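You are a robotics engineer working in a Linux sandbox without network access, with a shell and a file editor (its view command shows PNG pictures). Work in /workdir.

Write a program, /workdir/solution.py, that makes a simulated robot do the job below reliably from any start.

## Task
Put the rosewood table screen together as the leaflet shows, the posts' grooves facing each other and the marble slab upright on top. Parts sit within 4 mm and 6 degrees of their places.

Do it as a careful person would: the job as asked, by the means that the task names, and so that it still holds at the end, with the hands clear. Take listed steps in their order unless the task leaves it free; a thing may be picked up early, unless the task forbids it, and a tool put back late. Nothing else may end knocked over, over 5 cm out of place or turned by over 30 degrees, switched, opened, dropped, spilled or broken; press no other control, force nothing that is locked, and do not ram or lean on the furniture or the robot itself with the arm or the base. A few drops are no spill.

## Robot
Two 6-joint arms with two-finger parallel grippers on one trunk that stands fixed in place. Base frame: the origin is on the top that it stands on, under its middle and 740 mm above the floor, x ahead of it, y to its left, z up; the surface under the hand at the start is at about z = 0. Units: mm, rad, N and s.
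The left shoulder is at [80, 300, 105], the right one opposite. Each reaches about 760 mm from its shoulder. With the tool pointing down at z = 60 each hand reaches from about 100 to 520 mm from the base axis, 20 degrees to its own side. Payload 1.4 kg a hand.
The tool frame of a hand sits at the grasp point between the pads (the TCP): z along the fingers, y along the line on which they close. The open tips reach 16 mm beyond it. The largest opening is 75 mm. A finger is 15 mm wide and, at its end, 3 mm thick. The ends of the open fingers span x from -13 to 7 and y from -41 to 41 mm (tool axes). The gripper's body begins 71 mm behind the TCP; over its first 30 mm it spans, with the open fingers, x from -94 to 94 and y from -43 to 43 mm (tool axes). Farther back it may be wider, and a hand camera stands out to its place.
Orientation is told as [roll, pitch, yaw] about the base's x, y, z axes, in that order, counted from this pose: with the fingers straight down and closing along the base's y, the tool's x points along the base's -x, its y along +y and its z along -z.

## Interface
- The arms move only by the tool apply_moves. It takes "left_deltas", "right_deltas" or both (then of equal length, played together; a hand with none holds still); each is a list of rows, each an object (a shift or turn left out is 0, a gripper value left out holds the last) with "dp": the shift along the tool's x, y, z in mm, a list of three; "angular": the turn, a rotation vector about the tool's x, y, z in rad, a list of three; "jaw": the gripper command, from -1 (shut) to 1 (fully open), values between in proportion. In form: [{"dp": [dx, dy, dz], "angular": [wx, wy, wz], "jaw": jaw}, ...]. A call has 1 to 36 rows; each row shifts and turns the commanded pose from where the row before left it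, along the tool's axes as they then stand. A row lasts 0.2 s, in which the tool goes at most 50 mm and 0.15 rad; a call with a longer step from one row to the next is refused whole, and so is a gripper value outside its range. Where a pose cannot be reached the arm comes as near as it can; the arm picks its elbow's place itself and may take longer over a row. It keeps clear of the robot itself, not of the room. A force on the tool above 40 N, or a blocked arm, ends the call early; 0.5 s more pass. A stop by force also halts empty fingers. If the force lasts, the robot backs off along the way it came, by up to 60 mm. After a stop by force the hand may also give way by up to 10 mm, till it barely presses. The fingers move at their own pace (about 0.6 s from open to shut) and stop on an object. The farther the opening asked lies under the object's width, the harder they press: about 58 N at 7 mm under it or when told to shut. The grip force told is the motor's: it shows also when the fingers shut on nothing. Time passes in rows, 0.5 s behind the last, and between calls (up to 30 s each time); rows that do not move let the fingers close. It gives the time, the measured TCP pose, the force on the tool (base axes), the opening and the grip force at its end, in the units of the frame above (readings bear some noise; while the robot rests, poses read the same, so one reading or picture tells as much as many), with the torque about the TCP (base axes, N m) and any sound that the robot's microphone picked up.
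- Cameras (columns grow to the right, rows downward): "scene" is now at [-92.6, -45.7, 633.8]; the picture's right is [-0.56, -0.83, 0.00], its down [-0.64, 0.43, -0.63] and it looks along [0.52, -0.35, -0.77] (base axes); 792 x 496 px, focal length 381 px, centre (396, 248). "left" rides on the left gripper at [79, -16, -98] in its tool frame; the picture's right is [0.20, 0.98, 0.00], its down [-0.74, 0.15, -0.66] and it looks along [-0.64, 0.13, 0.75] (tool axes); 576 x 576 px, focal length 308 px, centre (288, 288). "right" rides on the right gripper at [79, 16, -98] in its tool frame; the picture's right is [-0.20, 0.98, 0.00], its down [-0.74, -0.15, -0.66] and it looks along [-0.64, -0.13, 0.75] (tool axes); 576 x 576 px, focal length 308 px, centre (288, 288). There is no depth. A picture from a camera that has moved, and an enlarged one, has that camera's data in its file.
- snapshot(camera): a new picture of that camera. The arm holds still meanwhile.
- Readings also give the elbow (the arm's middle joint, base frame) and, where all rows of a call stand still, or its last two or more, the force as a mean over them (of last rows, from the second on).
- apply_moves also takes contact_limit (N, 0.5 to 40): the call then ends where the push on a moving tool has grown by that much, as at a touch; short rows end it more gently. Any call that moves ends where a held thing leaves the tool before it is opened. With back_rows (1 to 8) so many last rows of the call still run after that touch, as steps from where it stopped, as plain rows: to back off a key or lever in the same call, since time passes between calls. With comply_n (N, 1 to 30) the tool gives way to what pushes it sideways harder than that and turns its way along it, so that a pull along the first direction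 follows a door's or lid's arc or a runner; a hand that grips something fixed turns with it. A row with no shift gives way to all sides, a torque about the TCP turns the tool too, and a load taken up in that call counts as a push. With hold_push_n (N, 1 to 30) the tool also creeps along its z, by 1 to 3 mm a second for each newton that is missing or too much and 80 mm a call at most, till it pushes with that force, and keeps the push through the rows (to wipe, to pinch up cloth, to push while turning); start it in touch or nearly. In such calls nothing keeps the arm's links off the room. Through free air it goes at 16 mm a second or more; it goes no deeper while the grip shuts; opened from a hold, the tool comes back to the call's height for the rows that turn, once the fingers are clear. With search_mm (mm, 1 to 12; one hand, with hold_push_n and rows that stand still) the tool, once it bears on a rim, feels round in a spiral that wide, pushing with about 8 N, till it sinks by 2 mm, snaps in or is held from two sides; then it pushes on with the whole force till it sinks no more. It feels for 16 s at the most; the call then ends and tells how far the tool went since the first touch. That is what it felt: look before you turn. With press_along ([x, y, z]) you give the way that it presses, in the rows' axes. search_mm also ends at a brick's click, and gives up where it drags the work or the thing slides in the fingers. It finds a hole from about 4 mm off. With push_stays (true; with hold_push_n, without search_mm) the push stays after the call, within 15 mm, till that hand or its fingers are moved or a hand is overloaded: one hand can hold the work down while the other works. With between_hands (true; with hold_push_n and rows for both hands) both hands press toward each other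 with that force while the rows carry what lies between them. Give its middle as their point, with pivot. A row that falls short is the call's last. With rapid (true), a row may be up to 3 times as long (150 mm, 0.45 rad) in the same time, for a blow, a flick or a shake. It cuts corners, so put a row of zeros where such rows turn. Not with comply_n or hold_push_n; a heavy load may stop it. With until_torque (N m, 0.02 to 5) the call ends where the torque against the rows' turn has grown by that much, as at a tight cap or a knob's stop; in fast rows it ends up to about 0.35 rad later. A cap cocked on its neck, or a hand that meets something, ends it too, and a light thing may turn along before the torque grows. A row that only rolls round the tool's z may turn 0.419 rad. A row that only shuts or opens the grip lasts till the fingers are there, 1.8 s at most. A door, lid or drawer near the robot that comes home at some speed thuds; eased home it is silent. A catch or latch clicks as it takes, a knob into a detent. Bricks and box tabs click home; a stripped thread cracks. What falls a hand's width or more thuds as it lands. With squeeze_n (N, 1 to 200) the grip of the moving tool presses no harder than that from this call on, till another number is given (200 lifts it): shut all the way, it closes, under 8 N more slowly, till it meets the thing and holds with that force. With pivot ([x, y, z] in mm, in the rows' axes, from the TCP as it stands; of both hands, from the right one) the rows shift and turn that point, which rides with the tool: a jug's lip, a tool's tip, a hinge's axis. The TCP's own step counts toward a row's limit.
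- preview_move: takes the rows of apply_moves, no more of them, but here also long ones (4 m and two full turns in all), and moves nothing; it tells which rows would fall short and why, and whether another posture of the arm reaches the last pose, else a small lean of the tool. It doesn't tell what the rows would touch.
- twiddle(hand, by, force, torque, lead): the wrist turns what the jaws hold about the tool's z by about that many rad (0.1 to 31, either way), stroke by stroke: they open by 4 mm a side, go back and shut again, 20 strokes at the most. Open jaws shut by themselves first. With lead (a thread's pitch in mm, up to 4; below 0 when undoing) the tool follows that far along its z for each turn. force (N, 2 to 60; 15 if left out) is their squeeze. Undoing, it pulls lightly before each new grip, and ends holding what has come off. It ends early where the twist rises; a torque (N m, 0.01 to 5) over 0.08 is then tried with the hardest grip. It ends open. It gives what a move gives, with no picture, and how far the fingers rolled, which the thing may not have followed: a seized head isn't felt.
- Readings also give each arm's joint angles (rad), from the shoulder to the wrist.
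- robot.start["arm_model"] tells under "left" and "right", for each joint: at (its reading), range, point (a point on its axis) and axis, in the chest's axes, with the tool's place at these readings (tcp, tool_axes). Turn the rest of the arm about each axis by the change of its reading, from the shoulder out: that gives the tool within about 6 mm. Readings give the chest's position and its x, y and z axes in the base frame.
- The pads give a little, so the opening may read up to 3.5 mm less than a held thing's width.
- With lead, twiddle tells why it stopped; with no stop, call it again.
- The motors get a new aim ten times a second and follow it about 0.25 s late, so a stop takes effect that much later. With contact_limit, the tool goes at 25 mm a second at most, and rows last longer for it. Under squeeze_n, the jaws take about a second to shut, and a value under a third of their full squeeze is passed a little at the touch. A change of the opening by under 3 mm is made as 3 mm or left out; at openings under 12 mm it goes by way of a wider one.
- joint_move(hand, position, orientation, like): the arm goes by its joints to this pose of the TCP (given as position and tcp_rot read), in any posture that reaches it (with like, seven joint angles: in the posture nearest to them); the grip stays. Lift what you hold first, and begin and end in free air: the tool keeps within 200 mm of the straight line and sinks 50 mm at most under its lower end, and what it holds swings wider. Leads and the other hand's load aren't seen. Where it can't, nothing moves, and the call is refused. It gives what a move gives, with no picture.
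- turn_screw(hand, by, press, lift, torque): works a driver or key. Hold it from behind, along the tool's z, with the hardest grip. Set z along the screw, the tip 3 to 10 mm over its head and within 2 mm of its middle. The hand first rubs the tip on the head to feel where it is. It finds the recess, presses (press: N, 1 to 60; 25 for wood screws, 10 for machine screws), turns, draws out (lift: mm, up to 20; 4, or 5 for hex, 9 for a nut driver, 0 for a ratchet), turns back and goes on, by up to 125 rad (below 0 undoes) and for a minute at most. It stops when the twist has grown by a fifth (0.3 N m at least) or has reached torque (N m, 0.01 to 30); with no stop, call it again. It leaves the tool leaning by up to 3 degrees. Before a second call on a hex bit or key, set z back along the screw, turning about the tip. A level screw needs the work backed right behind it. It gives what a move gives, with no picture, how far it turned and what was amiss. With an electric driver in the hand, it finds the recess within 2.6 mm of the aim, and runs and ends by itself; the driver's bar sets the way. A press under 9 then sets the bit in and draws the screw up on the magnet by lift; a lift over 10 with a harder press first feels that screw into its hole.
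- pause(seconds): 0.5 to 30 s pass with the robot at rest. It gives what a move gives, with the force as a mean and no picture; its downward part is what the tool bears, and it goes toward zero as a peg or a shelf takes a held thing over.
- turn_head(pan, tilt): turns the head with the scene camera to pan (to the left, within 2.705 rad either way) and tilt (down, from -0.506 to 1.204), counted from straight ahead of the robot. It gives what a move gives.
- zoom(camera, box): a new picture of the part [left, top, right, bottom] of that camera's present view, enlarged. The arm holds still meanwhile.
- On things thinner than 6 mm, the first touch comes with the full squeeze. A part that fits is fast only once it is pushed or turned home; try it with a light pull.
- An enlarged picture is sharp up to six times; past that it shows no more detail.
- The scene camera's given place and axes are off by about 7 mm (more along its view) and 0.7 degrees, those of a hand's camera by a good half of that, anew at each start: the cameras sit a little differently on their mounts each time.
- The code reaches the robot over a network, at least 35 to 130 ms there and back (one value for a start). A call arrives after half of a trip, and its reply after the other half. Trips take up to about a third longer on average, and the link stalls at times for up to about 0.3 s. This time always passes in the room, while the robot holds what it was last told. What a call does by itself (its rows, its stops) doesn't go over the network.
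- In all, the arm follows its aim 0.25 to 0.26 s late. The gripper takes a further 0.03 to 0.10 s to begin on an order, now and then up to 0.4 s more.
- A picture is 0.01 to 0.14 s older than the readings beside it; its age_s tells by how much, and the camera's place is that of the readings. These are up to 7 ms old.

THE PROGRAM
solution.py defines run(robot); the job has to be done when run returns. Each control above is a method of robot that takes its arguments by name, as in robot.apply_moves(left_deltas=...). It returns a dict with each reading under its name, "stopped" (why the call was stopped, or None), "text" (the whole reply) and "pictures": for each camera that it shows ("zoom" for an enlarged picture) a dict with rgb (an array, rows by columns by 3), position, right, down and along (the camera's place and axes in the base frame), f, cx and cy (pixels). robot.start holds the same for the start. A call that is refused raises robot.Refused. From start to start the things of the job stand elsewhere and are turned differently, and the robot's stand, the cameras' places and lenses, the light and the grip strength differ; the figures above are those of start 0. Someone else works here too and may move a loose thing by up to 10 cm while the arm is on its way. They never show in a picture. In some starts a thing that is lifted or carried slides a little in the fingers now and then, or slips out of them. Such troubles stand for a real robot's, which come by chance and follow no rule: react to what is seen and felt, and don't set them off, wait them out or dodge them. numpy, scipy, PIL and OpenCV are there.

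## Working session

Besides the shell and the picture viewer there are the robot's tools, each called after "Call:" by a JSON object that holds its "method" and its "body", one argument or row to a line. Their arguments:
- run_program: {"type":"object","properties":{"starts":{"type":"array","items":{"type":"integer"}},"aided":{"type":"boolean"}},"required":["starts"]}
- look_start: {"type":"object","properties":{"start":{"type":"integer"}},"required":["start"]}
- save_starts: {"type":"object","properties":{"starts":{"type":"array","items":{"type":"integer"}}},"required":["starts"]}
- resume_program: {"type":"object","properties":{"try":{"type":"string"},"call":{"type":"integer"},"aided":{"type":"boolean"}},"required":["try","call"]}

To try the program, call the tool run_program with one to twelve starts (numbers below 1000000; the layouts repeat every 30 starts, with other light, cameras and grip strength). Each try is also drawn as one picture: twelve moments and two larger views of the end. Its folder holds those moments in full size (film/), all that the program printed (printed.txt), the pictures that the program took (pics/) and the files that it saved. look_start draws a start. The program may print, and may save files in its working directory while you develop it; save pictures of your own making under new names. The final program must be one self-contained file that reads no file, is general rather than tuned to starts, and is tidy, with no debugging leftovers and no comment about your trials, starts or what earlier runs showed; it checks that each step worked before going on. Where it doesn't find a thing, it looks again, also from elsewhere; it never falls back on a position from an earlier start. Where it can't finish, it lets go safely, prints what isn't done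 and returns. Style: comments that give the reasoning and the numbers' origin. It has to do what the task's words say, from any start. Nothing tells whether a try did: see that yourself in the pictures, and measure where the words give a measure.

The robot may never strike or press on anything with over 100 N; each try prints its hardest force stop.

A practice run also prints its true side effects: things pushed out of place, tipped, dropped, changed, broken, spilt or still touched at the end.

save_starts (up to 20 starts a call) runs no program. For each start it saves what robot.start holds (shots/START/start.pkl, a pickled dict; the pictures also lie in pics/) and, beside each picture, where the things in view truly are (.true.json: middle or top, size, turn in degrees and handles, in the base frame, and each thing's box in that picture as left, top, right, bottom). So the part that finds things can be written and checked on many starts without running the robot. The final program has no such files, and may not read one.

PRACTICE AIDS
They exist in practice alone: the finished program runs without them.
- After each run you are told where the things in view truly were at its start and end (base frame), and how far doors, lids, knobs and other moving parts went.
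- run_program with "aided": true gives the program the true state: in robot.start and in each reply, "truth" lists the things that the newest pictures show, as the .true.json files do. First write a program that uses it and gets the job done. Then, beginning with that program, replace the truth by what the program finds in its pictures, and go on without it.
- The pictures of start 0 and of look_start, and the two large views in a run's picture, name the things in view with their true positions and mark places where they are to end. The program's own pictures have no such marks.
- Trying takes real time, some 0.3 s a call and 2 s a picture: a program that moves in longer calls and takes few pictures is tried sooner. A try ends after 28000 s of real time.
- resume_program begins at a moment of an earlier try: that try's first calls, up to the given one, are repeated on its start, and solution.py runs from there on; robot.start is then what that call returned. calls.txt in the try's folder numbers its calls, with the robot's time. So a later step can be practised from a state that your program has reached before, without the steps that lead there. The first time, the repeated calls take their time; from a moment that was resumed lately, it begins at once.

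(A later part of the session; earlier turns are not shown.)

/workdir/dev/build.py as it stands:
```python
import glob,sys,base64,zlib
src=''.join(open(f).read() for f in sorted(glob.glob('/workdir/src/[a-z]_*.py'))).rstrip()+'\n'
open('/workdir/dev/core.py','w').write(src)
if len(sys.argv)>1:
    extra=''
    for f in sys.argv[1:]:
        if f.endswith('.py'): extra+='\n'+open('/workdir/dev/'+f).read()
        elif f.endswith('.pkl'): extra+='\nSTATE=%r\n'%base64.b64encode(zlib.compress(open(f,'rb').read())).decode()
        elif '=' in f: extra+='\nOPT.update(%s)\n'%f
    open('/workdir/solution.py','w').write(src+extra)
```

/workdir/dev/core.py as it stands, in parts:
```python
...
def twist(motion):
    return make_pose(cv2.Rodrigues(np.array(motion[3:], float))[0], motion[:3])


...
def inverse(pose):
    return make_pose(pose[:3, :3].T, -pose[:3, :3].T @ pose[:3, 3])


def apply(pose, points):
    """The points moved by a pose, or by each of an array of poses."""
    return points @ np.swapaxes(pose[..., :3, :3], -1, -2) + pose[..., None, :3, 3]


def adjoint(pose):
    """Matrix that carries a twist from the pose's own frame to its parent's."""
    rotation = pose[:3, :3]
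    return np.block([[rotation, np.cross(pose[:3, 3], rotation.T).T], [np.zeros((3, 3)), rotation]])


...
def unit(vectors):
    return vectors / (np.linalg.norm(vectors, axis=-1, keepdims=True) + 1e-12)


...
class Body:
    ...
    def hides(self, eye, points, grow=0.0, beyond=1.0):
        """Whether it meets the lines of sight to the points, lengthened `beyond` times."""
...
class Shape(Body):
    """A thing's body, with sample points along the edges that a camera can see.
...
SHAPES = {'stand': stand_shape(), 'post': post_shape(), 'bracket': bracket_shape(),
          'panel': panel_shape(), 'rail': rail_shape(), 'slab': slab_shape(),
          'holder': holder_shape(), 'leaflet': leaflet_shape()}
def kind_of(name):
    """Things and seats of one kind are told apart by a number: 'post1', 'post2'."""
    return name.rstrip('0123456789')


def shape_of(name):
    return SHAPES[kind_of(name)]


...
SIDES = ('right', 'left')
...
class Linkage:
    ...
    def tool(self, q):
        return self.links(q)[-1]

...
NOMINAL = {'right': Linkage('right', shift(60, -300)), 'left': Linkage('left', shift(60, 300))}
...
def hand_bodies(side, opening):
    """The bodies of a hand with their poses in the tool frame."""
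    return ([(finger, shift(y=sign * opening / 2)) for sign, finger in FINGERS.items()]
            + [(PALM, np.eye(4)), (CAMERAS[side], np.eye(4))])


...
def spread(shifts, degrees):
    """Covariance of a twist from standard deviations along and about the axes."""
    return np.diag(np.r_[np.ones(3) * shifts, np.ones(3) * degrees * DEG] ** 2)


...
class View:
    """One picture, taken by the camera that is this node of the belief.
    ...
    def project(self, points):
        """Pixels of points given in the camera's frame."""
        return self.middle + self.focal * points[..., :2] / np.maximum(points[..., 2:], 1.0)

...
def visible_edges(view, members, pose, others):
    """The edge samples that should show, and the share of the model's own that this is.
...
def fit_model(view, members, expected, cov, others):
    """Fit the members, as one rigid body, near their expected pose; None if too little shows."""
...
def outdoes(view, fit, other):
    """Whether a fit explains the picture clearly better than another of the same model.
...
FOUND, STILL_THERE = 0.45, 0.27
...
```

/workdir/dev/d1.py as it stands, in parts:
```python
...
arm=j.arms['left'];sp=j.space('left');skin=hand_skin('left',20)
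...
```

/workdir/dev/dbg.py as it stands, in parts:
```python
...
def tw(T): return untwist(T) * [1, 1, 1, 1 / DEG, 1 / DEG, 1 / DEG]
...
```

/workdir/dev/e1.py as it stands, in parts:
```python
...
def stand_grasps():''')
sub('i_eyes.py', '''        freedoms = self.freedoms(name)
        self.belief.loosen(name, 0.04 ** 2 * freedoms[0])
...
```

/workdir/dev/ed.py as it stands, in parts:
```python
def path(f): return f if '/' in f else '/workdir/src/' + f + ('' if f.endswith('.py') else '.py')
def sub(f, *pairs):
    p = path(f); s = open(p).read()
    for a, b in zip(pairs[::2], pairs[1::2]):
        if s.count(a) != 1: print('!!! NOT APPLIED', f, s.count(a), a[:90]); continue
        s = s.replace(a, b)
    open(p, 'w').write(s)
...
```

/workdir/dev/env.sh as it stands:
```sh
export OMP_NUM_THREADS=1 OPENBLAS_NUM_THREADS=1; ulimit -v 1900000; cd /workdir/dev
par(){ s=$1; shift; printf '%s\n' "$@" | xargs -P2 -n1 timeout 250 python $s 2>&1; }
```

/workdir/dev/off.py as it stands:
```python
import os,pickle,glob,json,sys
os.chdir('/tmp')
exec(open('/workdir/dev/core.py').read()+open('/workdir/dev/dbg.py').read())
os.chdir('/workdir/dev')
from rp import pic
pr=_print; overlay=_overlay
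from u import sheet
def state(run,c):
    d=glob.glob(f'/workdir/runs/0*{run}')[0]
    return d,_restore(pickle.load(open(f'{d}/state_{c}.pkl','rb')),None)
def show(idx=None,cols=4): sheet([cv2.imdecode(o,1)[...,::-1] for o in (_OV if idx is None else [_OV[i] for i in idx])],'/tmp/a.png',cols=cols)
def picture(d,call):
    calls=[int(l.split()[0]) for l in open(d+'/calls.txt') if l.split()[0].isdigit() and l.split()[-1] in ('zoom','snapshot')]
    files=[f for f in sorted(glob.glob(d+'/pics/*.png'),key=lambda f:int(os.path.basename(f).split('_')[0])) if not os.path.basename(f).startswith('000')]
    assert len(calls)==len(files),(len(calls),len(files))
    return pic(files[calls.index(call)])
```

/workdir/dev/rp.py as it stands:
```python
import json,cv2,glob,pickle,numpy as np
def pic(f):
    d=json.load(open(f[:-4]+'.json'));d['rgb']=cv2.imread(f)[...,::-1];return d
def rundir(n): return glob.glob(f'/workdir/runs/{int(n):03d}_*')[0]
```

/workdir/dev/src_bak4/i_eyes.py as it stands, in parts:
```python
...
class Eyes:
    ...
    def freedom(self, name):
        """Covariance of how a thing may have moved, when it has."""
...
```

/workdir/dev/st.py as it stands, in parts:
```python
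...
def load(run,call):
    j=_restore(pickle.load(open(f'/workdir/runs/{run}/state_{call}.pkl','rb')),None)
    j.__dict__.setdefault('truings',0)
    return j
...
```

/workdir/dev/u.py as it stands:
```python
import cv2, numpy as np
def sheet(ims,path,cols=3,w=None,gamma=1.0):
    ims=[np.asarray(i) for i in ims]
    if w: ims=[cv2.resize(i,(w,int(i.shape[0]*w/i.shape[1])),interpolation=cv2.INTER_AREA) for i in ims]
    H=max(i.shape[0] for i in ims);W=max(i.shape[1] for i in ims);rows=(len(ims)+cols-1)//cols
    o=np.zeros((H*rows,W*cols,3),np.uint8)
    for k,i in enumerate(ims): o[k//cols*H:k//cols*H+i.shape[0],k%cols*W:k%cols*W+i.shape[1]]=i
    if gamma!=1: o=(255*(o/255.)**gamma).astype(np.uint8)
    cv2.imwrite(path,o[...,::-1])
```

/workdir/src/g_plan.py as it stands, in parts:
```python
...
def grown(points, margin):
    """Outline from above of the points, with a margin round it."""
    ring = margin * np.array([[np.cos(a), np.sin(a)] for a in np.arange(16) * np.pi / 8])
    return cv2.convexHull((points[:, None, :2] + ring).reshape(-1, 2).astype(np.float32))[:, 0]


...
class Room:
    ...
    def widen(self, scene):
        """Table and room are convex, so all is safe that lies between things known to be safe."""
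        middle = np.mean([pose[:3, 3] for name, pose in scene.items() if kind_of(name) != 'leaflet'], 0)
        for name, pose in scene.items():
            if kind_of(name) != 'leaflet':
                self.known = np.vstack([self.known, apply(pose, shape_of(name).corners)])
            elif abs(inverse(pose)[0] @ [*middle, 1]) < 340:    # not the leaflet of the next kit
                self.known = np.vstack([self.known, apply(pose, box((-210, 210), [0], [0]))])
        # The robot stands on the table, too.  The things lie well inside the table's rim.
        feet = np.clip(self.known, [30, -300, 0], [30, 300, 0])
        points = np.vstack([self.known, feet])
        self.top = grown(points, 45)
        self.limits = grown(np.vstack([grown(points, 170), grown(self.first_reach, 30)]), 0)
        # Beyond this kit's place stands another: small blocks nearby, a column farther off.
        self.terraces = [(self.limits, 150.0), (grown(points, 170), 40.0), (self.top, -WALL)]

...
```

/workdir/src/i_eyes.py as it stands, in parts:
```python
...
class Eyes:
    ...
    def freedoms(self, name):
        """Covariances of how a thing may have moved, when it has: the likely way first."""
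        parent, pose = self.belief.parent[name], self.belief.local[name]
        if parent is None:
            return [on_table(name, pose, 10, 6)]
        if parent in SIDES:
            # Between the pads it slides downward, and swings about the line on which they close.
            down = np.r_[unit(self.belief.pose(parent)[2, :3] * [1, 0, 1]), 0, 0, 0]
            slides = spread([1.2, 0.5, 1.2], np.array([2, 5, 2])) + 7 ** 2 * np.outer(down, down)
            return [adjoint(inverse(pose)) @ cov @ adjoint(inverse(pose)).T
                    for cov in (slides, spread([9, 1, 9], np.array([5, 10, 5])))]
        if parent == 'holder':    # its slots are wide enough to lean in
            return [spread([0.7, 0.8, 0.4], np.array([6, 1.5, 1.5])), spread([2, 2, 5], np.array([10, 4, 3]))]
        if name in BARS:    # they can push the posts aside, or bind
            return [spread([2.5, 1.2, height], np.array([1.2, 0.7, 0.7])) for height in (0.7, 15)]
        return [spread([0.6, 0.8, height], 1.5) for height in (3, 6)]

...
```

View /tmp/a.png

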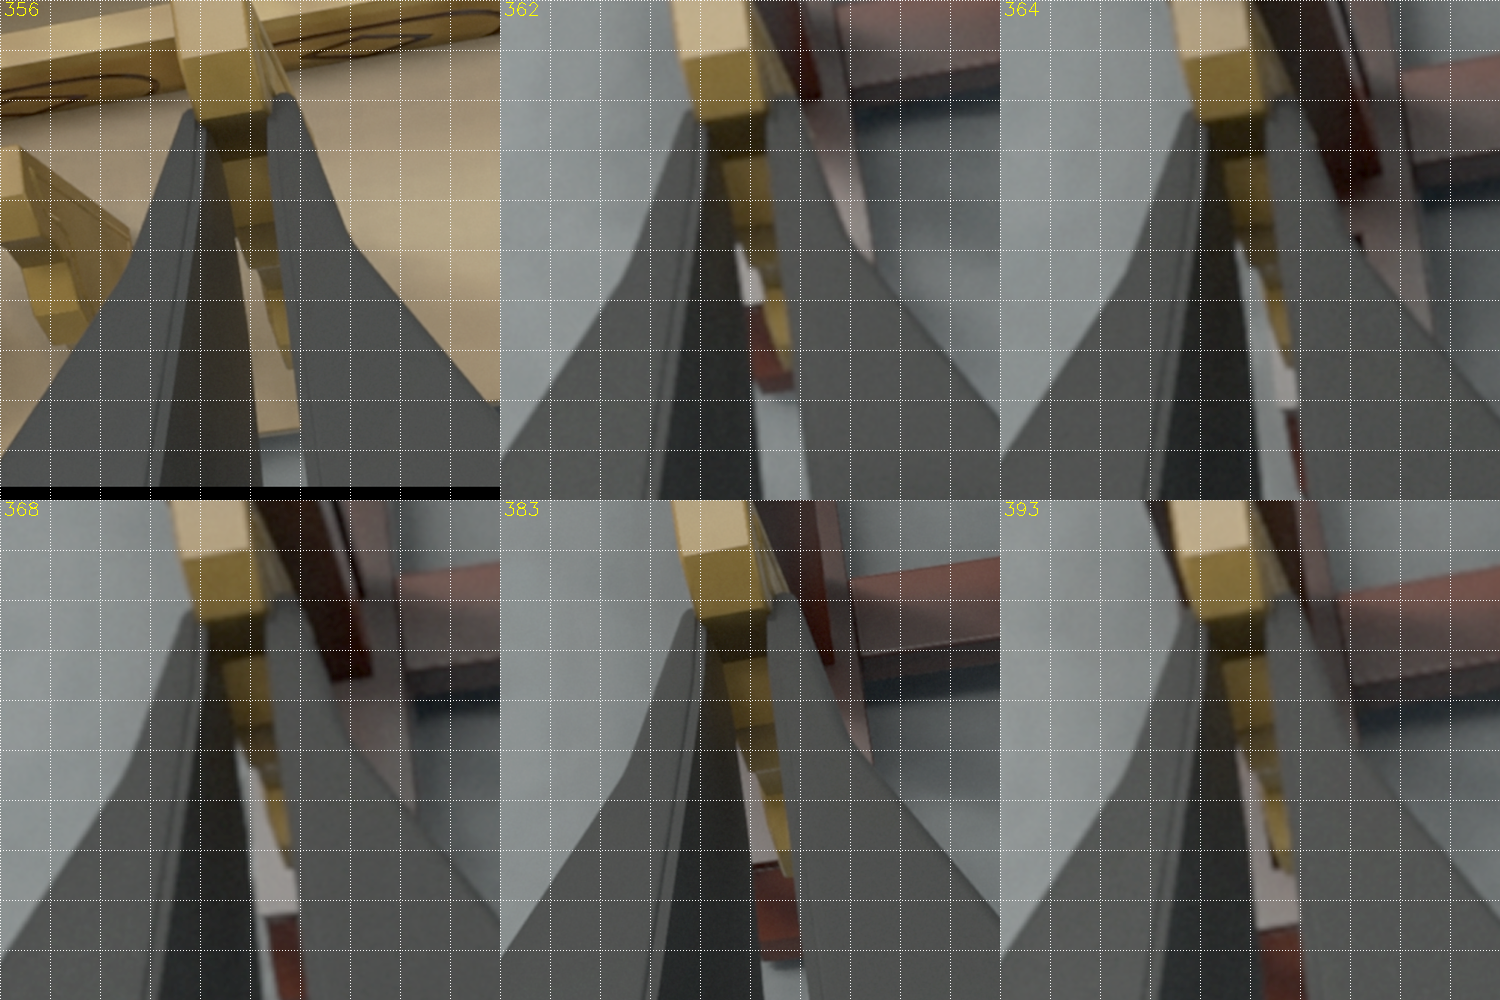

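```bash
cd /workdir/dev; . ./env.sh; for d in ../runs/02[56]*; do f=$d/log.txt; [ -f $f ] || continue; echo "== $(basename $d)"; awk '/jaw 0.0 ->/{h=1} /jaw [1-9]/{h=0} /plan\(/{match($0,/s\) [a-z0-9]+:/); n=substr($0,RSTART+3,RLENGTH-4)} h&&/MOVED/&&$6==n{print}' $f | sed -E 's/ +/ /g; s/\[ /[/g; s/^\[[0-9]+\] fit //; s/True-MOVED//' ; done
```

```text
== 025_start35
29 c58 r post2  0.22/0.38/0.40 sh0.57 f 308 [1.8 -0.2 -2.4 -0.2 -2.7 -2.2]
80 c185 r post1  0.66/0.83/0.85 sh0.45 f 348 [0.2 -0.8 0.3 -1.1 0.1 -2.8]
84 c192 s post1  0.44/0.54/0.61 sh0.13 f 1092 [-0.3 0.8 0.8 2.4 0.2 2.6]
110 c258 r bracket2  0.59/0.78/0.80 sh0.38 f 427 [-0.8 0.1 -2. 0.2 2.7 0.2]
168 c378 r panel  0.62/0.59/0.64 sh0.42 f 594 [2.3 0. 3.2 -0.8 -2.2 0.2]
== 025_start43
182 c412 r slab  0.45/0.55/0.68 sh0.34 f 418 [1.9 -0.5 1.7 -0.1 -1.4 -0.2]
== 025_start46
32 c72 r stand  0.27/0.73/0.72 sh0.44 f 308 [-0. -0.1 -6.3 0.1 0.1 -0. ]
40 c100 r post2  0.35/0.45/0.45 sh0.49 f 308 [0.2 0.3 0.1 -0.4 -0.7 -2.7]
49 c126 r post1  0.54/0.60/0.58 sh0.50 f 506 [0.6 0.4 0.8 0.1 0. -3.2]
62 c161 r post1  0.40/0.44/0.49 sh0.48 f 371 [0.3 0.4 -0.1 -0.1 -0.4 -2.8]
73 c196 r post1  0.64/0.78/0.78 sh0.46 f 350 [0.5 0.5 -0.3 -1.9 0.4 -4.2]
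== 025_start50
59 c136 r post2  0.58/0.58/0.60 sh0.52 f 516 [1.3 0.4 0.1 -0.6 0.1 -5.3]
82 c198 r post2  0.42/0.73/0.79 sh0.47 f 371 [0.3 -0.4 -1.9 -0.9 0.6 -4.1]
86 c202 s post2  0.47/0.59/0.62 sh0.22 f 1240 [0.2 1.1 -2.6 2. 0.1 -2.4]
112 c269 r bracket2  0.41/0.70/0.74 sh0.45 f 441 [0.1 -0. -4.7 0.4 1.5 -0. ]
165 c387 r bracket4  0.55/0.71/0.72 sh0.70 f 360 [0.5 -0. -3. -0.3 -0.3 -0.2]
227 c505 s slab  0.72/0.87/0.86 sh0.12 f 814 [-9.7 2. -4.4 0.7 3.2 -0.5]
231 c534 r slab  0.54/0.62/0.18 sh0.39 f 455 [41.8 -2.6 -8.1 -0.8 -13.7 -0. ]
== 025_start60
42 c107 r post2  0.44/0.58/0.57 sh0.55 f 308 [-0.2 0.4 -0.1 -0.2 -0.2 -2.9]
59 c161 r post1  0.55/0.63/0.60 sh0.50 f 466 [-1.2 0.6 -0.1 -0.6 -1.3 -3.4]
64 c171 s post1  0.53/0.71/0.73 sh0.19 f 1232 [0.3 -0.7 0.7 -0.2 0.8 1.9]
== 026_start33
69 c165 r post2  0.52/0.69/0.69 sh0.41 f 308 [0.1 0.4 0.3 0.8 0.5 -0.3]
== 026_start40
63 c149 r post2  0.49/0.57/0.59 sh0.65 f 433 [0.7 -0.4 0.1 0.4 -2.2 4. ]
164 c430 r bracket3  0.54/0.65/0.77 sh0.19 f 363 [7.7 0.6 7. 1.9 -0.5 -2. ]
== 026_start41
44 c119 r post2  0.50/0.56/0.53 sh0.49 f 368 [0. 0.4 -0. -0.1 -0.4 -2.9]
63 c159 r post2  0.62/0.69/0.77 sh0.44 f 346 [0.5 0.5 -0.2 -1.4 -0. -3.8]
120 c297 s bracket3  0.57/0.73/0.75 sh0.26 f 2039 [-1.6 -0.5 3.2 1.5 -1.6 0.1]
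173 c437 s panel  0.46/0.65/0.81 sh0.19 f 1020 [13.1 0.4 -0.4 0.1 -14.9 -0.8]
177 c438 l panel  0.32/0.74/0.55 sh0.59 f 380 [-10. -0. 5.8 -0.3 15.2 0.2]
== 026_start45
30 c56 r rail  0.68/0.76/0.80 sh0.53 f 477 [2.9 -1.8 -4.6 -1.6 -2.9 0.8]
90 c227 r post1  0.35/0.51/0.52 sh0.47 f 368 [0.4 -0.5 0.2 -0.1 -1. 1.1]
107 c267 r post1  0.66/0.75/0.80 sh0.45 f 350 [0.8 1. -0.6 -2.1 0.4 -5.1]
== 026_start47
64 c178 r post2  0.27/0.37/0.43 sh0.54 f 308 [0.5 0.6 -0.3 0.4 -3. -2.3]
107 c289 r post1  0.58/0.74/0.75 sh0.45 f 365 [1. 2.5 -1.4 -1.4 0.1 -4.4]
109 c294 s post1  0.32/0.51/0.60 sh0.23 f 1206 [-1.4 -1.7 1.8 1.5 1.2 3.4]
120 c327 r bracket1  0.37/0.72/0.73 sh0.45 f 435 [0.8 0.1 -3.9 -0. 0.9 0.5]
136 c362 r bracket2  0.41/0.68/0.72 sh0.27 f 465 [-5.6 -3.3 0.5 -3.5 5.6 -1.2]
140 c367 s bracket2  0.48/0.80/0.81 sh0.33 f 1217 [6.8 2. -0.6 1.4 -5.9 1.4]
142 c368 r bracket2  0.55/0.75/0.66 sh0.24 f 431 [-7.1 4.8 -0. 4.9 7. 2.5]
152 c392 s bracket2  0.36/0.73/0.74 sh0.28 f 1260 [6.5 -3.6 1.1 -3.9 -5.6 -0.1]
154 c393 r bracket2  0.47/0.73/0.66 sh0.27 f 435 [-3.5 4.1 -1.3 4.2 3.1 0.1]
```

```bash
cd /workdir/dev; . ./env.sh; cat > e5.py <<'EOF'
from off import *
def hands(side,cam,w): return [(b,inverse(cam)@p,1.0) for b,p in hand_bodies(side,w)[:3]]
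ims=[]
for run,call in (('26_start47',283),('26_start41',119),('25_start46',126)):
  d=glob.glob('/workdir/runs/0*'+run)[0];O=pickle.load(open(d+'/obs.pkl','rb'))
  o=[o for o in O if o['call']==call and o['parent'] in SIDES][0];n=o['name'];v=View('r',picture(d,call))
  mem=[(shape_of(n),np.eye(4))];oth=hands(o['parent'],o['cam'],18)
  for pose in (inverse(o['cam'])@o['local'],):
    e,_=visible_edges(v,mem,pose,oth);px=v.project(apply(pose,e.points));lo=px.min(0)-15;hi=px.max(0)+15;c=(lo+hi)/2;h=max(hi-lo)/2;S=660;s=S/2/h
    M=np.array([[s,0,S/2-s*c[0]],[0,s,S/2-s*c[1]]]);im=cv2.warpAffine((255*(v.rgb/255)**.6).astype(np.uint8),M,(S,S),flags=cv2.INTER_CUBIC)
    for p in px: q=M@[*p,1];cv2.circle(im,(int(round(q[0])),int(round(q[1]))),1,(0,255,0),-1)
    ims.append(im);pr(tw(o['local']))
sheet(ims,'/tmp/a.png',cols=3)
EOF
python e5.py
```

```text
[ 36.8  -0.   37.3  98.9 -98.9 -43.9]
[  27.7   -0.    30.7 -153.3    0.5   94.1]
[  29.3    0.    24.4  145.6   -0.  -105.8]
```

View /tmp/a.png

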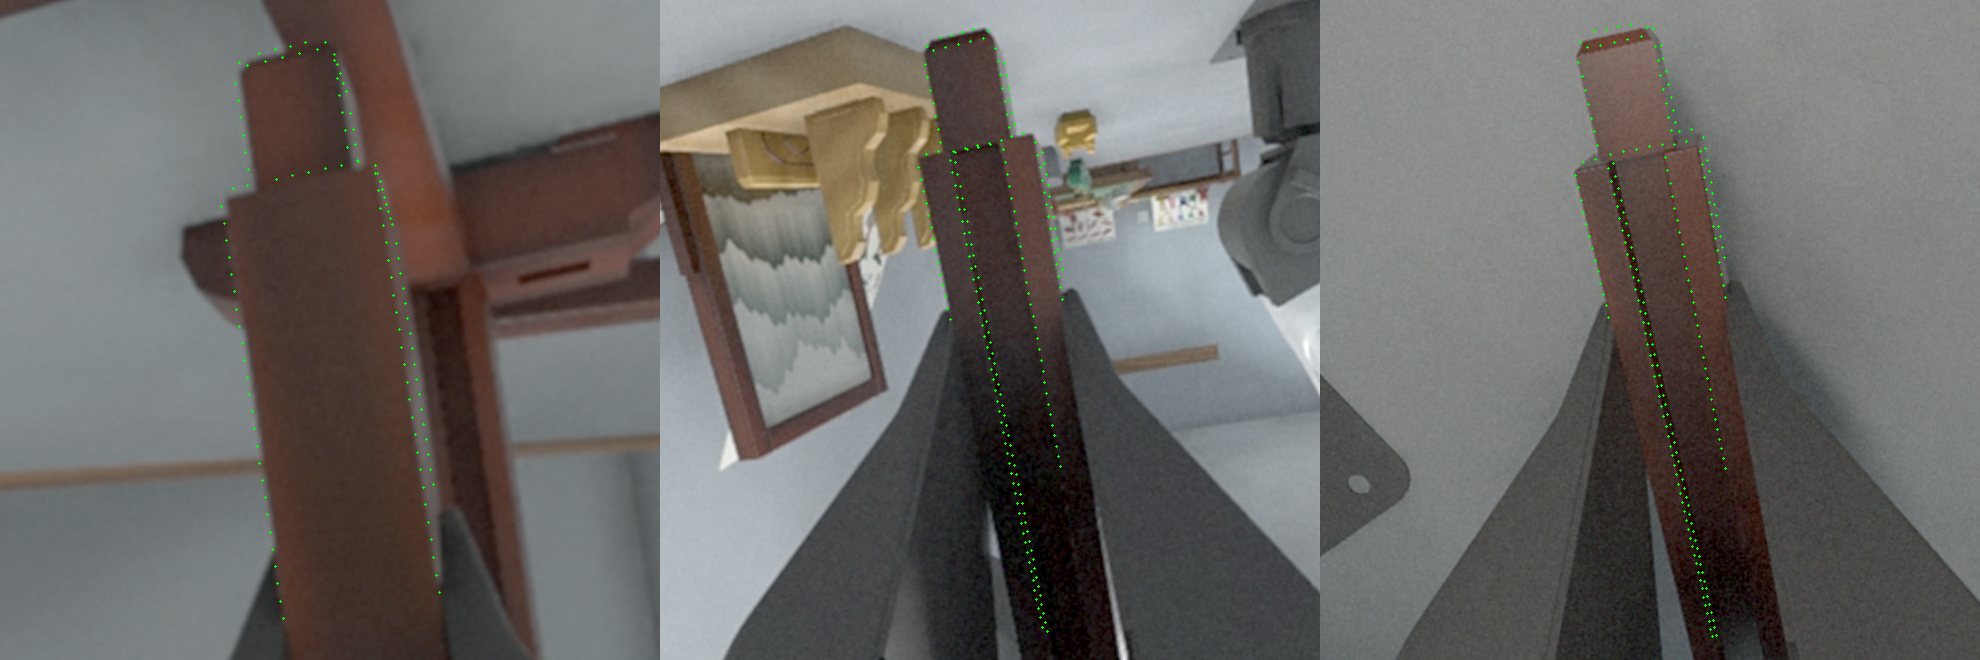

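```bash
cd /workdir/src; sed -n 1,224p a_geometry.py
```

```text
"""Put the rosewood table screen together.

The leaflet's order is: stand, two posts, four brackets, panel, cross rail, marble slab.  Every
joint has about 0.5 mm of play and a chamfer of about 1.5 mm, while the arms' readings are off by
up to 20 mm.  So the program
  - fits edge models of the parts to pictures, and feeds the fits to one Kalman filter that holds
    the poses of the parts together with the errors of the arms and cameras;
  - plans each step (arm, grasp, way) against a relief of the table, and shifts or turns the stand
    where the wrists could not reach a seat otherwise;
  - lets each part down by position alone: the arms are so soft that an aim a few millimetres
    below a touch presses with a few newtons;
  - looks at each result, and plans the next step from what it sees.

Units are mm, rad and N.  A pose is a 4 x 4 matrix; a twist is three shifts and a rotation vector.
"""
import contextlib
import functools
import itertools
from collections import namedtuple

import cv2
import numpy as np
from scipy.sparse.csgraph import dijkstra
from scipy.spatial import ConvexHull
from scipy.spatial.transform import Rotation

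DEG = np.pi / 180
X, Y, Z = 0, 1, 2
UP = np.array([0.0, 0, 1])


class Trouble(Exception):
    """A step has gone wrong; what to do next has to be planned afresh."""


# ---------------------------------------------------------------------------------------------
# Rigid motions
# ---------------------------------------------------------------------------------------------

def shift(x=0.0, y=0.0, z=0.0):
    """Pose of a pure shift; arrays give an array of poses."""
    place = np.stack(np.broadcast_arrays(x, y, z), -1)
    pose = np.tile(np.eye(4), place.shape[:-1] + (1, 1))
    pose[..., :3, 3] = place
    return pose


def turn(axis, angle):
    """Pose of a pure turn about a coordinate axis; an array gives an array of poses."""
    pose = np.tile(np.eye(4), np.shape(angle) + (1, 1))
    i, j = (axis + 1) % 3, (axis + 2) % 3
    pose[..., i, i] = pose[..., j, j] = np.cos(angle)
    pose[..., j, i] = np.sin(angle)
    pose[..., i, j] = -np.sin(angle)
    return pose


def make_pose(rotation, place=(0, 0, 0)):
    pose = np.eye(4)
    pose[:3, :3], pose[:3, 3] = rotation, place
    return pose


def twist(motion):
    return make_pose(cv2.Rodrigues(np.array(motion[3:], float))[0], motion[:3])


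def untwist(pose):
    return np.r_[pose[:3, 3], Rotation.from_matrix(pose[:3, :3]).as_rotvec()]


def inverse(pose):
    return make_pose(pose[:3, :3].T, -pose[:3, :3].T @ pose[:3, 3])


def apply(pose, points):
    """The points moved by a pose, or by each of an array of poses."""
    return points @ np.swapaxes(pose[..., :3, :3], -1, -2) + pose[..., None, :3, 3]


def adjoint(pose):
    """Matrix that carries a twist from the pose's own frame to its parent's."""
    rotation = pose[:3, :3]
    return np.block([[rotation, np.cross(pose[:3, 3], rotation.T).T], [np.zeros((3, 3)), rotation]])


def gap(a, b):
    """Distance and angle between two poses."""
    motion = untwist(inverse(a) @ b)
    return np.linalg.norm(motion[:3]), np.linalg.norm(motion[3:])


def straight(a, b, step, angle=0.1):
    """Poses on the straight way from a to b, without a, at most a step and an angle apart."""
    motion = untwist(inverse(a) @ b)
    count = int(max(np.linalg.norm(motion[:3]) / step, np.linalg.norm(motion[3:]) / angle)) + 1
    return np.array([a @ twist(motion * k / count) for k in range(1, count + 1)])


def unit(vectors):
    return vectors / (np.linalg.norm(vectors, axis=-1, keepdims=True) + 1e-12)


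# ---------------------------------------------------------------------------------------------
# Shapes: unions of convex solids, each given by its corners
# ---------------------------------------------------------------------------------------------

def box(xs, ys, zs):
    return np.array(list(itertools.product(xs, ys, zs)), float)


def prism(outline, axis, ends):
    return np.array([np.insert(np.array(p, float), axis, end) for end in ends for p in outline])


def rod(centre, radius, axis, ends):
    """Eight-sided stand-in for a cylinder."""
    angles = (np.arange(8) + 0.5) * np.pi / 4
    return prism(centre + radius * np.c_[np.cos(angles), np.sin(angles)], axis, ends)


def chamfered(half_x, half_y, zs, below=(0, 0), above=(0, 0)):
    """Upright bar whose ends are chamfered by (width, height)."""
    levels = {(zs[0], below[0]), (zs[0] + below[1], 0), (zs[1] - above[1], 0), (zs[1], above[0])}
    return np.vstack([box((cut - half_x, half_x - cut), (cut - half_y, half_y - cut), [z])
                      for z, cut in sorted(levels)])


def both(solids, axis):
    """The solids and their mirror images."""
    return solids + [solid * (1 - 2 * np.eye(3)[axis]) for solid in solids]


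def faces_of(solids):
    """Outward face planes, an array of solids by faces by 4, filled up with repeats."""
    found = []
    for solid in solids:
        planes = ConvexHull(solid).equations
        same = np.abs(planes[:, None] - planes).max(2) < 1e-5
        found.append(planes[~np.tril(same, -1).any(1)])
    most = max(map(len, found))
    return np.array([planes[np.arange(most) % len(planes)] for planes in found])


class Body:
    """Solids with their faces, and a skin of points about a step apart for clearance checks."""

    def __init__(self, solids, step):
        self.solids, self.faces = solids, faces_of(solids)
        self.corners = np.vstack(solids)
        self.centre = (self.corners.min(0) + self.corners.max(0)) / 2
        self.radius = np.linalg.norm(self.corners - self.centre, axis=1).max()
        points = []
        for solid in solids:
            for a, b, c in solid[ConvexHull(solid).simplices]:
                n = int(2 * max(np.linalg.norm(side) for side in (a - b, b - c, c - a)) / step) + 1
                i, j = np.tril_indices(n + 1)
                points.append(a + np.outer(i, b - a) / n + np.outer(j, c - b) / n)
        points = np.vstack(points)
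        thinned = points[np.unique(points // step, axis=0, return_index=True)[1]]
        self.skin = np.vstack([self.corners, thinned])

    def holds(self, points, grow=0.0):
        return ((self.faces[..., :3] @ points.T + self.faces[..., 3:]).max(1) < grow).any(0)

    def hides(self, eye, points, grow=0.0, beyond=1.0):
        """Whether it meets the lines of sight to the points, lengthened `beyond` times."""
        hidden = np.zeros(len(points), bool)
        near = np.linalg.norm(np.cross(unit(points - eye), self.centre - eye), axis=1)
        near = near < self.radius + 2 * grow
        if near.any():
            rate = self.faces[..., :3] @ (points[near] - eye).T
            rate[np.abs(rate) < 1e-9] = 1e-9
            cross = (grow - self.faces[..., :3] @ eye - self.faces[..., 3])[..., None] / rate
            enters = np.where(rate < 0, cross, 0).max(1)
            leaves = np.where(rate > 0, cross, beyond).min(1)
            hidden[near] = (np.maximum(enters, 0) < np.minimum(leaves, beyond)).any(0)
        return hidden


class Shape(Body):
    """A thing's body, with sample points along the edges that a camera can see.

    `holes` add the rims of mortises.  Edges of the solids numbered in `rounded` show only where
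    they are the outline.
    """

    def __init__(self, solids, colour, holes=(), rounded=(), step=2.0):
        super().__init__(solids, 3 * step)
        self.colour = colour
        samples = []
        for number, solid in enumerate([*solids, *holes]):
            planes = faces_of([solid])[0]
            on = np.abs(solid @ planes[:, :3].T + planes[:, 3]) < 1e-5
            for i, j in itertools.combinations(range(len(solid)), 2):
                length = np.linalg.norm(solid[j] - solid[i])
                if (on[i] & on[j]).sum() >= 2 and length > 2.4:
                    way = (solid[j] - solid[i]) / length
                    count = max(1, round((length - 1.5) / step))
                    for along in 0.75 + (np.arange(count) + 0.5) / count * (length - 1.5):
                        samples.append([*(solid[i] + along * way), *way, count, number in rounded])
        samples = np.array(samples)
        # Where solids join flush there is no edge: half of a small circle round it is material.
        points, ways = samples[:, :3], samples[:, 3:6]
        across = unit(np.cross(ways, [0.31, 0.57, 0.76]))
        circle = np.vstack([points + 0.1 * (np.cos(a) * across + np.sin(a) * np.cross(ways, across))
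                            for a in np.arange(36) * 10 * DEG])
        material = self.holds(circle) & ~Body(holes, 10).holds(circle) if holes else self.holds(circle)
        filled = material.reshape(36, -1).mean(0)
        samples = samples[(np.abs(filled - 0.5) > 0.06) & (filled > 0.05) & (filled < 0.9)]
        self.points, self.ways = samples[:, :3], samples[:, 3:6]
        self.siblings, self.rounded = samples[:, 6], samples[:, 7] > 0

    def seen_from(self, eye):
        """Which samples show from the eye, and for those on the outline the side (1, -1) of the air."""
        sight = unit(self.points - eye)
        across = np.cross(sight, self.ways)
        shown = (np.linalg.norm(across, axis=1) > 0.3) & ~self.hides(eye, self.points - 0.5 * sight)
        air = np.zeros(len(shown))
        points, across = self.points[shown], 0.3 * unit(across[shown])
        air[shown] = 1.0 * self.hides(eye, points - across, beyond=3) - self.hides(eye, points + across, beyond=3)
        return shown & ((air != 0) | ~self.rounded), air
```

```bash
cd /workdir/dev; . ./env.sh; cat > c10.py <<'EOF'
"""in-hand replay: python c10.py variant runs"""
from off import *
import collections,time as _tm
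def hands(side,cam,w): return [(b,inverse(cam)@p,1.0) for b,p in hand_bodies(side,w)[:3]]
W={'post':19,'bracket':7,'panel':7,'rail':17,'slab':13.6}
VAR=sys.argv[1]
if 'g' in VAR:
    _sf=Shape.seen_from
    def sf(self,eye):
        shown,air=_sf(self,eye);k=shown&(air!=0);p=self.points[k];sight=unit(p-eye)
        shown[k]=~self.hides(eye,p-air[k,None]*unit(np.cross(sight,self.ways[k]))-7*sight);return shown,air
    Shape.seen_from=sf
F={'o':(([1.2,.5,1.2],[2,5,2]),([9,1,9],[5,10,5])),'n':(([.8,.3,.8],[.5,1.5,.5]),([5,.3,5],[.5,4,.5])),'m':(([1.5,.3,1.5],[.5,1.5,.5]),)}[VAR[0]]
res=collections.defaultdict(list);CASES=(0,3,7,12)
t0=_tm.time()
for d in [d for r in sys.argv[2:] for d in sorted(glob.glob('/workdir/runs/0*'+r+'*'))]:
  if not os.path.exists(d+'/obs.pkl'): continue
  O=pickle.load(open(d+'/obs.pkl','rb'));first={};cnt=0
  for o in O:
    n=o['name']
    if o['parent'] not in SIDES: first.pop(n,None); continue
    if o['observer']=='scene camera' or n=='stand': continue
    side=o['parent']; cnt=cnt+1 if n in first else 0
    if cnt not in (0,2): continue
    v=View("r",picture(d,o["call"]))
    mem=[(shape_of(n),np.eye(4))];oth=hands(side,o['cam'],W[kind_of(n)])
    def covs(held):
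        A=adjoint(inverse(held)); g=NOMINAL[side].tool(o['joints'][side])[2,:3]*[1,0,1]; g=np.r_[unit(g),0,0,0]
        return A@spread([.5,.4,.5],np.array([.7,.6,.7]))@A.T, [A@(spread(a,np.array(b))+(k==0)*49*np.outer(g,g))@A.T for k,(a,b) in enumerate(F)], g
    if n not in first:
        t,f,g=covs(o['local']); a=fit_model(v,mem,inverse(o['cam'])@o['local'],2*t,oth)
        if a: first[n]=o['cam']@a.pose; res[kind_of(n),'tw'].append(tw(inverse(o['local'])@first[n]))
        continue
    row=[]
    for k,s in enumerate(CASES):
        t,f,g=covs(first[n]); held=twist(g*s)@first[n]; exp=inverse(o['cam'])@held; t,f,g=covs(held)
        a=fit_model(v,mem,exp,0.3*t,oth);mv=False
        if not a: continue
        for ff in f:
            b=fit_model(v,mem,exp,ff,oth)
            if b and outdoes(v,b,a) and b.support>STILL_THERE: a=b;mv=True
        e=tw(inverse(first[n])@o['cam']@a.pose)
        if k==0: e0=e
        else: e=e-e0
        res[kind_of(n),k].append((mv,np.hypot(e[0],e[1]),abs(e[2])))
        row.append(f"{'M' if mv else '-'}{e[0]:5.1f}{e[1]:5.1f}{e[2]:5.1f}{e[4]:5.1f}{e[5]:5.1f}")
    if row and row[0][0]=='M' and 'v' in VAR: pr(d[-2:],o['call'],n[:2]+n[-1],row[0])
for kind in W:
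    if res[kind,0]: pr(VAR,kind,len(res[kind,0]),*[f"| M{np.mean([r[0] for r in res[kind,k]]):.2f} xy {np.percentile([r[1] for r in res[kind,k]],90):.1f} z {np.percentile([r[2] for r in res[kind,k]],80):.0f}" for k in range(len(CASES))],'first rot',np.mean(res[kind,'tw'],0)[3:],np.std(res[kind,'tw'],0)[3:])
pr(round(_tm.time()-t0),'s')
EOF
(python c10.py o 25_ 26_ > /tmp/o.txt; python c10.py mgv 25_ 26_ > /tmp/mg.txt) & (python c10.py n 25_ 26_ > /tmp/n.txt;  python c10.py ng 25_ 26_ > /tmp/ng.txt); wait; cat /tmp/o.txt /tmp/n.txt /tmp/ng.txt /tmp/mg.txt
```

```text
o post 38 | M0.21 xy 1.3 z 0 | M0.95 xy 2.2 z 0 | M1.00 xy 1.1 z 0 | M1.00 xy 1.4 z 0 first rot [ 0.  -0.  -0.1] [0.4 0.3 0.5]
o bracket 37 | M0.16 xy 0.6 z 0 | M0.97 xy 0.5 z 0 | M1.00 xy 0.9 z 0 | M1.00 xy 0.6 z 0 first rot [-0.  -0.2 -0.2] [0.4 0.4 0.6]
o panel 8 | M0.12 xy 1.1 z 0 | M1.00 xy 1.1 z 1 | M1.00 xy 0.7 z 1 | M1.00 xy 0.6 z 1 first rot [-0.2 -0.1  0. ] [0.1 0.4 0.2]
o rail 9 | M0.11 xy 0.8 z 0 | M1.00 xy 1.1 z 1 | M1.00 xy 0.8 z 1 | M1.00 xy 1.6 z 4 first rot [-0.   0.1 -0. ] [0.2 0.2 0.2]
o slab 7 | M0.14 xy 1.1 z 0 | M0.43 xy 4.7 z 3 | M0.29 xy 2.9 z 7 | M0.29 xy 2.4 z 12 first rot [-0.1 -0.3  0. ] [0.3 0.5 0.2]
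76 s
n post 38 | M0.05 xy 0.2 z 0 | M0.89 xy 1.3 z 0 | M0.97 xy 0.6 z 0 | M1.00 xy 0.7 z 0 first rot [ 0.  -0.  -0.1] [0.4 0.3 0.5]
n bracket 37 | M0.11 xy 0.5 z 0 | M0.92 xy 0.3 z 0 | M0.95 xy 0.3 z 0 | M1.00 xy 0.7 z 0 first rot [-0.  -0.2 -0.2] [0.4 0.4 0.6]
n panel 8 | M0.00 xy 0.4 z 0 | M0.88 xy 1.4 z 1 | M1.00 xy 0.5 z 0 | M1.00 xy 1.0 z 1 first rot [-0.2 -0.1  0. ] [0.1 0.4 0.2]
n rail 9 | M0.11 xy 0.6 z 0 | M1.00 xy 0.4 z 0 | M1.00 xy 0.3 z 0 | M1.00 xy 0.6 z 1 first rot [-0.   0.1 -0. ] [0.2 0.2 0.2]
n slab 7 | M0.00 xy 0.4 z 0 | M0.43 xy 2.1 z 3 | M0.29 xy 1.8 z 7 | M0.14 xy 0.9 z 12 first rot [-0.1 -0.3  0. ] [0.3 0.5 0.2]
50 s
ng post 38 | M0.05 xy 0.2 z 0 | M0.89 xy 1.3 z 0 | M1.00 xy 0.6 z 0 | M1.00 xy 0.7 z 0 first rot [ 0.1 -0.1  0.1] [0.4 0.3 0.2]
ng bracket 37 | M0.11 xy 0.3 z 0 | M0.97 xy 0.3 z 0 | M1.00 xy 0.4 z 0 | M1.00 xy 0.6 z 0 first rot [-0.1 -0.1 -0. ] [0.4 0.4 0.4]
ng panel 8 | M0.00 xy 0.3 z 0 | M0.88 xy 0.9 z 1 | M1.00 xy 0.8 z 1 | M1.00 xy 0.6 z 1 first rot [-0.1 -0.3  0.1] [0.2 0.3 0.2]
ng rail 9 | M0.11 xy 0.4 z 0 | M1.00 xy 0.7 z 0 | M1.00 xy 0.6 z 0 | M1.00 xy 0.8 z 2 first rot [-0.1  0.1 -0. ] [0.1 0.2 0.2]
ng slab 7 | M0.29 xy 1.8 z 1 | M0.57 xy 1.0 z 3 | M0.43 xy 0.9 z 7 | M0.29 xy 1.0 z 12 first rot [ 0.  -0.2  0. ] [0.2 0.6 0.2]
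46 s
35 60 po2 M  1.3 -0.2 -2.3 -1.4  0.0
35 260 br2 M -0.7  0.0 -1.9  2.0  0.1
50 200 po2 M -0.2  0.3 -2.1  0.2 -0.0
50 271 br2 M  0.3 -0.1 -4.7  1.2 -0.1
50 499 slb M  1.3 -0.1-13.5 -0.5 -0.1
41 401 br4 M -1.1  0.1 -1.5  1.7 -0.0
45 61 ral M  0.7  0.1 -1.0 -0.5  0.1
47 329 br1 M  0.7  0.0 -4.0  0.8  0.0
mgv post 38 | M0.05 xy 0.2 z 0 | M0.89 xy 1.4 z 0 | M1.00 xy 0.7 z 0 | M1.00 xy 1.1 z 0 first rot [ 0.1 -0.1  0.1] [0.4 0.3 0.2]
mgv bracket 37 | M0.11 xy 0.4 z 0 | M0.95 xy 0.7 z 0 | M1.00 xy 0.8 z 0 | M1.00 xy 1.0 z 0 first rot [-0.1 -0.1 -0. ] [0.4 0.4 0.4]
mgv panel 8 | M0.00 xy 0.3 z 0 | M0.88 xy 0.9 z 0 | M1.00 xy 0.7 z 1 | M1.00 xy 0.6 z 1 first rot [-0.1 -0.3  0.1] [0.2 0.3 0.2]
mgv rail 9 | M0.11 xy 0.4 z 0 | M1.00 xy 0.8 z 0 | M1.00 xy 1.2 z 0 | M0.89 xy 1.1 z 4 first rot [-0.1  0.1 -0. ] [0.1 0.2 0.2]
mgv slab 7 | M0.14 xy 0.7 z 0 | M0.57 xy 1.2 z 3 | M0.29 xy 1.5 z 7 | M0.29 xy 1.8 z 12 first rot [ 0.  -0.2  0. ] [0.2 0.6 0.2]
27 s
```

```bash
cd /workdir/dev; . ./env.sh; for x in "019_start1 404 408" "022_start15 81 83" "023_start7 83 84" "023_start7 389 390" "025_start35 416 418" "025_start35 443 444" "026_start47 57 58" "026_start47 205 209"; do set -- $x; echo -n "$1 "; awk -v a=$2 -v b=$3 '$1==a{t=$2} $1==b{printf "%.1f s ", $2-t}' ../runs/$1/calls.txt; grep -E "^\[$3\] ## STOP" ../runs/$1/log.txt | grep -o "row [0-9]*" | tr '\n' ' '; awk -F'[][]' -v a=$2 -v b=$3 '$2+0>=a && $2+0<=b+1 && /line to/{printf "%s |", $4}' ../runs/$1/log.txt | sed -E 's/ +/ /g'; echo; done
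```

```text
019_start1 6.0 s row 4 225. 28.3 70.4 |203.4 32.6 103.8 |
022_start15 3.2 s row 1  307.9 -188.6 47.7 |
023_start7 2.2 s row 9 
023_start7 1.9 s row 7 
025_start35 3.6 s row 2  339.1 -267.5 45.9 |
025_start35 2.1 s row 9 
026_start47 2.8 s row 10 
026_start47 6.3 s row 6  286.7 -476.3 48.6 | 286.7 -476.3 72.6 |
```

```bash
cd /workdir/dev; . ./env.sh; cat ed.py; cat > /tmp/p1.py <<'EOF'
from ed import *
sub('a_geometry.py','''        return shown & ((air != 0) | ~self.rounded), air
''','''        # A face seen at under 8 degrees mirrors what is behind it, and its far edge is lost.
        shown[shown] = ~self.hides(eye, points - air[shown, None] * across / 0.3 - 7 * sight[shown])
        return shown & ((air != 0) | ~self.rounded), air
''')
sub('i_eyes.py','''            # Between the pads it slides downward, and swings about the line on which they close.
            down = np.r_[unit(self.belief.pose(parent)[2, :3] * [1, 0, 1]), 0, 0, 0]
            slides = spread([1.2, 0.5, 1.2], np.array([2, 5, 2])) + 7 ** 2 * np.outer(down, down)
            return [adjoint(inverse(pose)) @ cov @ adjoint(inverse(pose)).T
                    for cov in (slides, spread([9, 1, 9], np.array([5, 10, 5])))]
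''','''            # Between the pads it slides downward, and hardly turns.  Seen edge on, it would fit
            # many a wrong pose if it were given more freedom.
            down = np.r_[unit(self.belief.pose(parent)[2, :3] * [1, 0, 1]), 0, 0, 0]
            slides = spread([0.8, 0.3, 0.8], np.array([0.5, 1.5, 0.5])) + 7 ** 2 * np.outer(down, down)
            return [adjoint(inverse(pose)) @ cov @ adjoint(inverse(pose)).T
                    for cov in (slides, spread([5, 0.3, 5], np.array([0.5, 4, 0.5])))]
''')
sub('g_plan.py','''        self.limits = grown(np.vstack([grown(points, 170), grown(self.first_reach, 30)]), 0)
''','''        # A robot is set up where it can turn about: its elbows stand out by 190 mm.
        turrets = np.array([arm.base[:3, 3] for arm in NOMINAL.values()])
        self.limits = grown(np.vstack([grown(points, 170), grown(self.first_reach, 30), grown(turrets, 215)]), 0)
''')
EOF
python /tmp/p1.py; python build.py; cat c9.py | head -30; python c9.py 2>&1 | tail -20; python d1.py | sed -n 6,9p
```

```text
def path(f): return f if '/' in f else '/workdir/src/' + f + ('' if f.endswith('.py') else '.py')
def sub(f, *pairs):
    p = path(f); s = open(p).read()
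    for a, b in zip(pairs[::2], pairs[1::2]):
        if s.count(a) != 1: print('!!! NOT APPLIED', f, s.count(a), a[:90]); continue
        s = s.replace(a, b)
    open(p, 'w').write(s)
def between(f, start, end, new):
    p = path(f); s = open(p).read(); a = s.index(start); b = s.index(end, a) if end else len(s)
    open(p, 'w').write(s[:a] + new + s[b:])
from off import *
import sys,time
for d in sorted(glob.glob('/workdir/runs/02[1-9]*')+glob.glob('/workdir/runs/018*')):
  try: O=pickle.load(open(d+'/obs.pkl','rb'))
  except Exception: continue
  O=[o for o in O if o['name']=='slab' and o['parent'] in SIDES and o['observer']!='scene camera']
  for o in O[:4]:
    side=o['parent']
    try: v=View('r',picture(d,o['call']))
    except Exception as e: continue
    oth=[(b,inverse(o['cam'])@p,1.0) for b,p in hand_bodies(side,13.6)[:3]];t=time.time()
    pr(d[-10:],side[0],o['call'],[float(slide_of(v,[(SHAPES['slab'],np.eye(4))],o['measured']@shift(z=s),oth)) for s in (0,3,6,10)],round(time.time()-t,1))
25_start46 l 485 [0.0, 0.0, 0.0, 0.0] 0.1
25_start46 l 490 [0.0, 0.0, 9.0, 13.0] 0.1
25_start46 l 492 [0.0, 0.0, 0.0, 13.0] 0.1
25_start46 l 496 [0.0, 0.0, 0.0, 0.0] 0.1
25_start50 r 492 [0.0, 3.0, 6.0, 10.0] 0.1
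25_start50 r 497 [14.0, 17.0, 20.0, 0.0] 0.1
25_start50 r 499 [14.0, 17.0, 20.0, 0.0] 0.1
25_start50 r 506 [11.0, 14.0, 17.0, 21.0] 0.1
25_start60 r 482 [0.0, 3.0, 6.0, 10.0] 0.1
25_start60 r 488 [0.0, 3.0, 6.0, 10.0] 0.1
25_start60 r 490 [0.0, 3.0, 6.0, 10.0] 0.1
25_start60 r 496 [0.0, 3.0, 6.0, 10.0] 0.1
26_start33 r 494 [0.0, 3.0, 6.0, 10.0] 0.1
26_start33 r 499 [0.0, 3.0, 6.0, 10.0] 0.1
26_start33 r 501 [0.0, 3.0, 6.0, 10.0] 0.1
26_start33 r 505 [0.0, 3.0, 6.0, 10.0] 0.1
26_start41 r 513 [0.0, 0.0, 0.0, 0.0] 0.1
26_start41 r 518 [0.0, 0.0, 0.0, 0.0] 0.1
26_start41 r 520 [0.0, 0.0, 0.0, 0.0] 0.1
26_start41 r 528 [0.0, 0.0, 0.0, 0.0] 0.1
18 [ True  True] None
12 [ True  True] None
6 [ True  True] None
2 [np.True_, np.True_, np.True_, np.True_, np.True_]Traceback (most recent call last):
  File "/tmp/p1.py", line 1, in <module>
    from ed import *
ModuleNotFoundError: No module named 'ed'
```

```bash
cd /workdir/dev; . ./env.sh; grep -q PYTHONPATH env.sh || echo 'export PYTHONPATH=/workdir/dev' >> env.sh; . ./env.sh; python /tmp/p1.py; python build.py; python c9.py 2>&1 | tail -20 | awk '{print $1,$3,$4,$5,$6,$7}' | paste - - - -; cat > e6.py <<'EOF'
from off import *
ims=[]
for run,call in (('26_start41',518),('25_start46',490),('25_start50',492),('25_start50',497),('26_start33',499),('25_start60',488)):
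  d=glob.glob('/workdir/runs/0*'+run)[0];O=pickle.load(open(d+'/obs.pkl','rb'))
  o=[o for o in O if o['call']==call and o['parent'] in SIDES][0];v=View('r',picture(d,call))
  oth=[(b,inverse(o['cam'])@p,1.0) for b,p in hand_bodies(o['parent'],13.6)[:3]];pose=inverse(o['cam'])@o['local']
  e,_=visible_edges(v,[(SHAPES['slab'],np.eye(4))],pose,oth);im=(255*(v.rgb/255)**.6).astype(np.uint8)
  for q in v.project(apply(pose,e.points)): cv2.circle(im,(int(round(q[0])),int(round(q[1]))),0,(0,255,0),-1)
  ims.append(im)
sheet(ims,'/tmp/a.png',cols=3)
EOF
python e6.py
```

```text
Traceback recent call last):  	File line 1, in <module> 	from import *   	File line 3, in <module> 
exec(open('/workdir/dev/core.py').read()+open('/workdir/dev/dbg.py').read())     	~~~~^^^^^^^^^^^^^^^^^^^^^^^^^^^^^^^^^^^^^^^^^^^^^^^^^^^^^^^^^^^^^^^^^^^^^^^^     	File line 21, in <module> 	ModuleNotFoundError: module named 'cv2'  Traceback (most recent call last):
  File "/workdir/dev/e6.py", line 1, in <module>
    from off import *
  File "/workdir/dev/off.py", line 3, in <module>
    exec(open('/workdir/dev/core.py').read()+open('/workdir/dev/dbg.py').read())
    ~~~~^^^^^^^^^^^^^^^^^^^^^^^^^^^^^^^^^^^^^^^^^^^^^^^^^^^^^^^^^^^^^^^^^^^^^^^^
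  File "<string>", line 21, in <module>
ModuleNotFoundError: No module named 'cv2'
```

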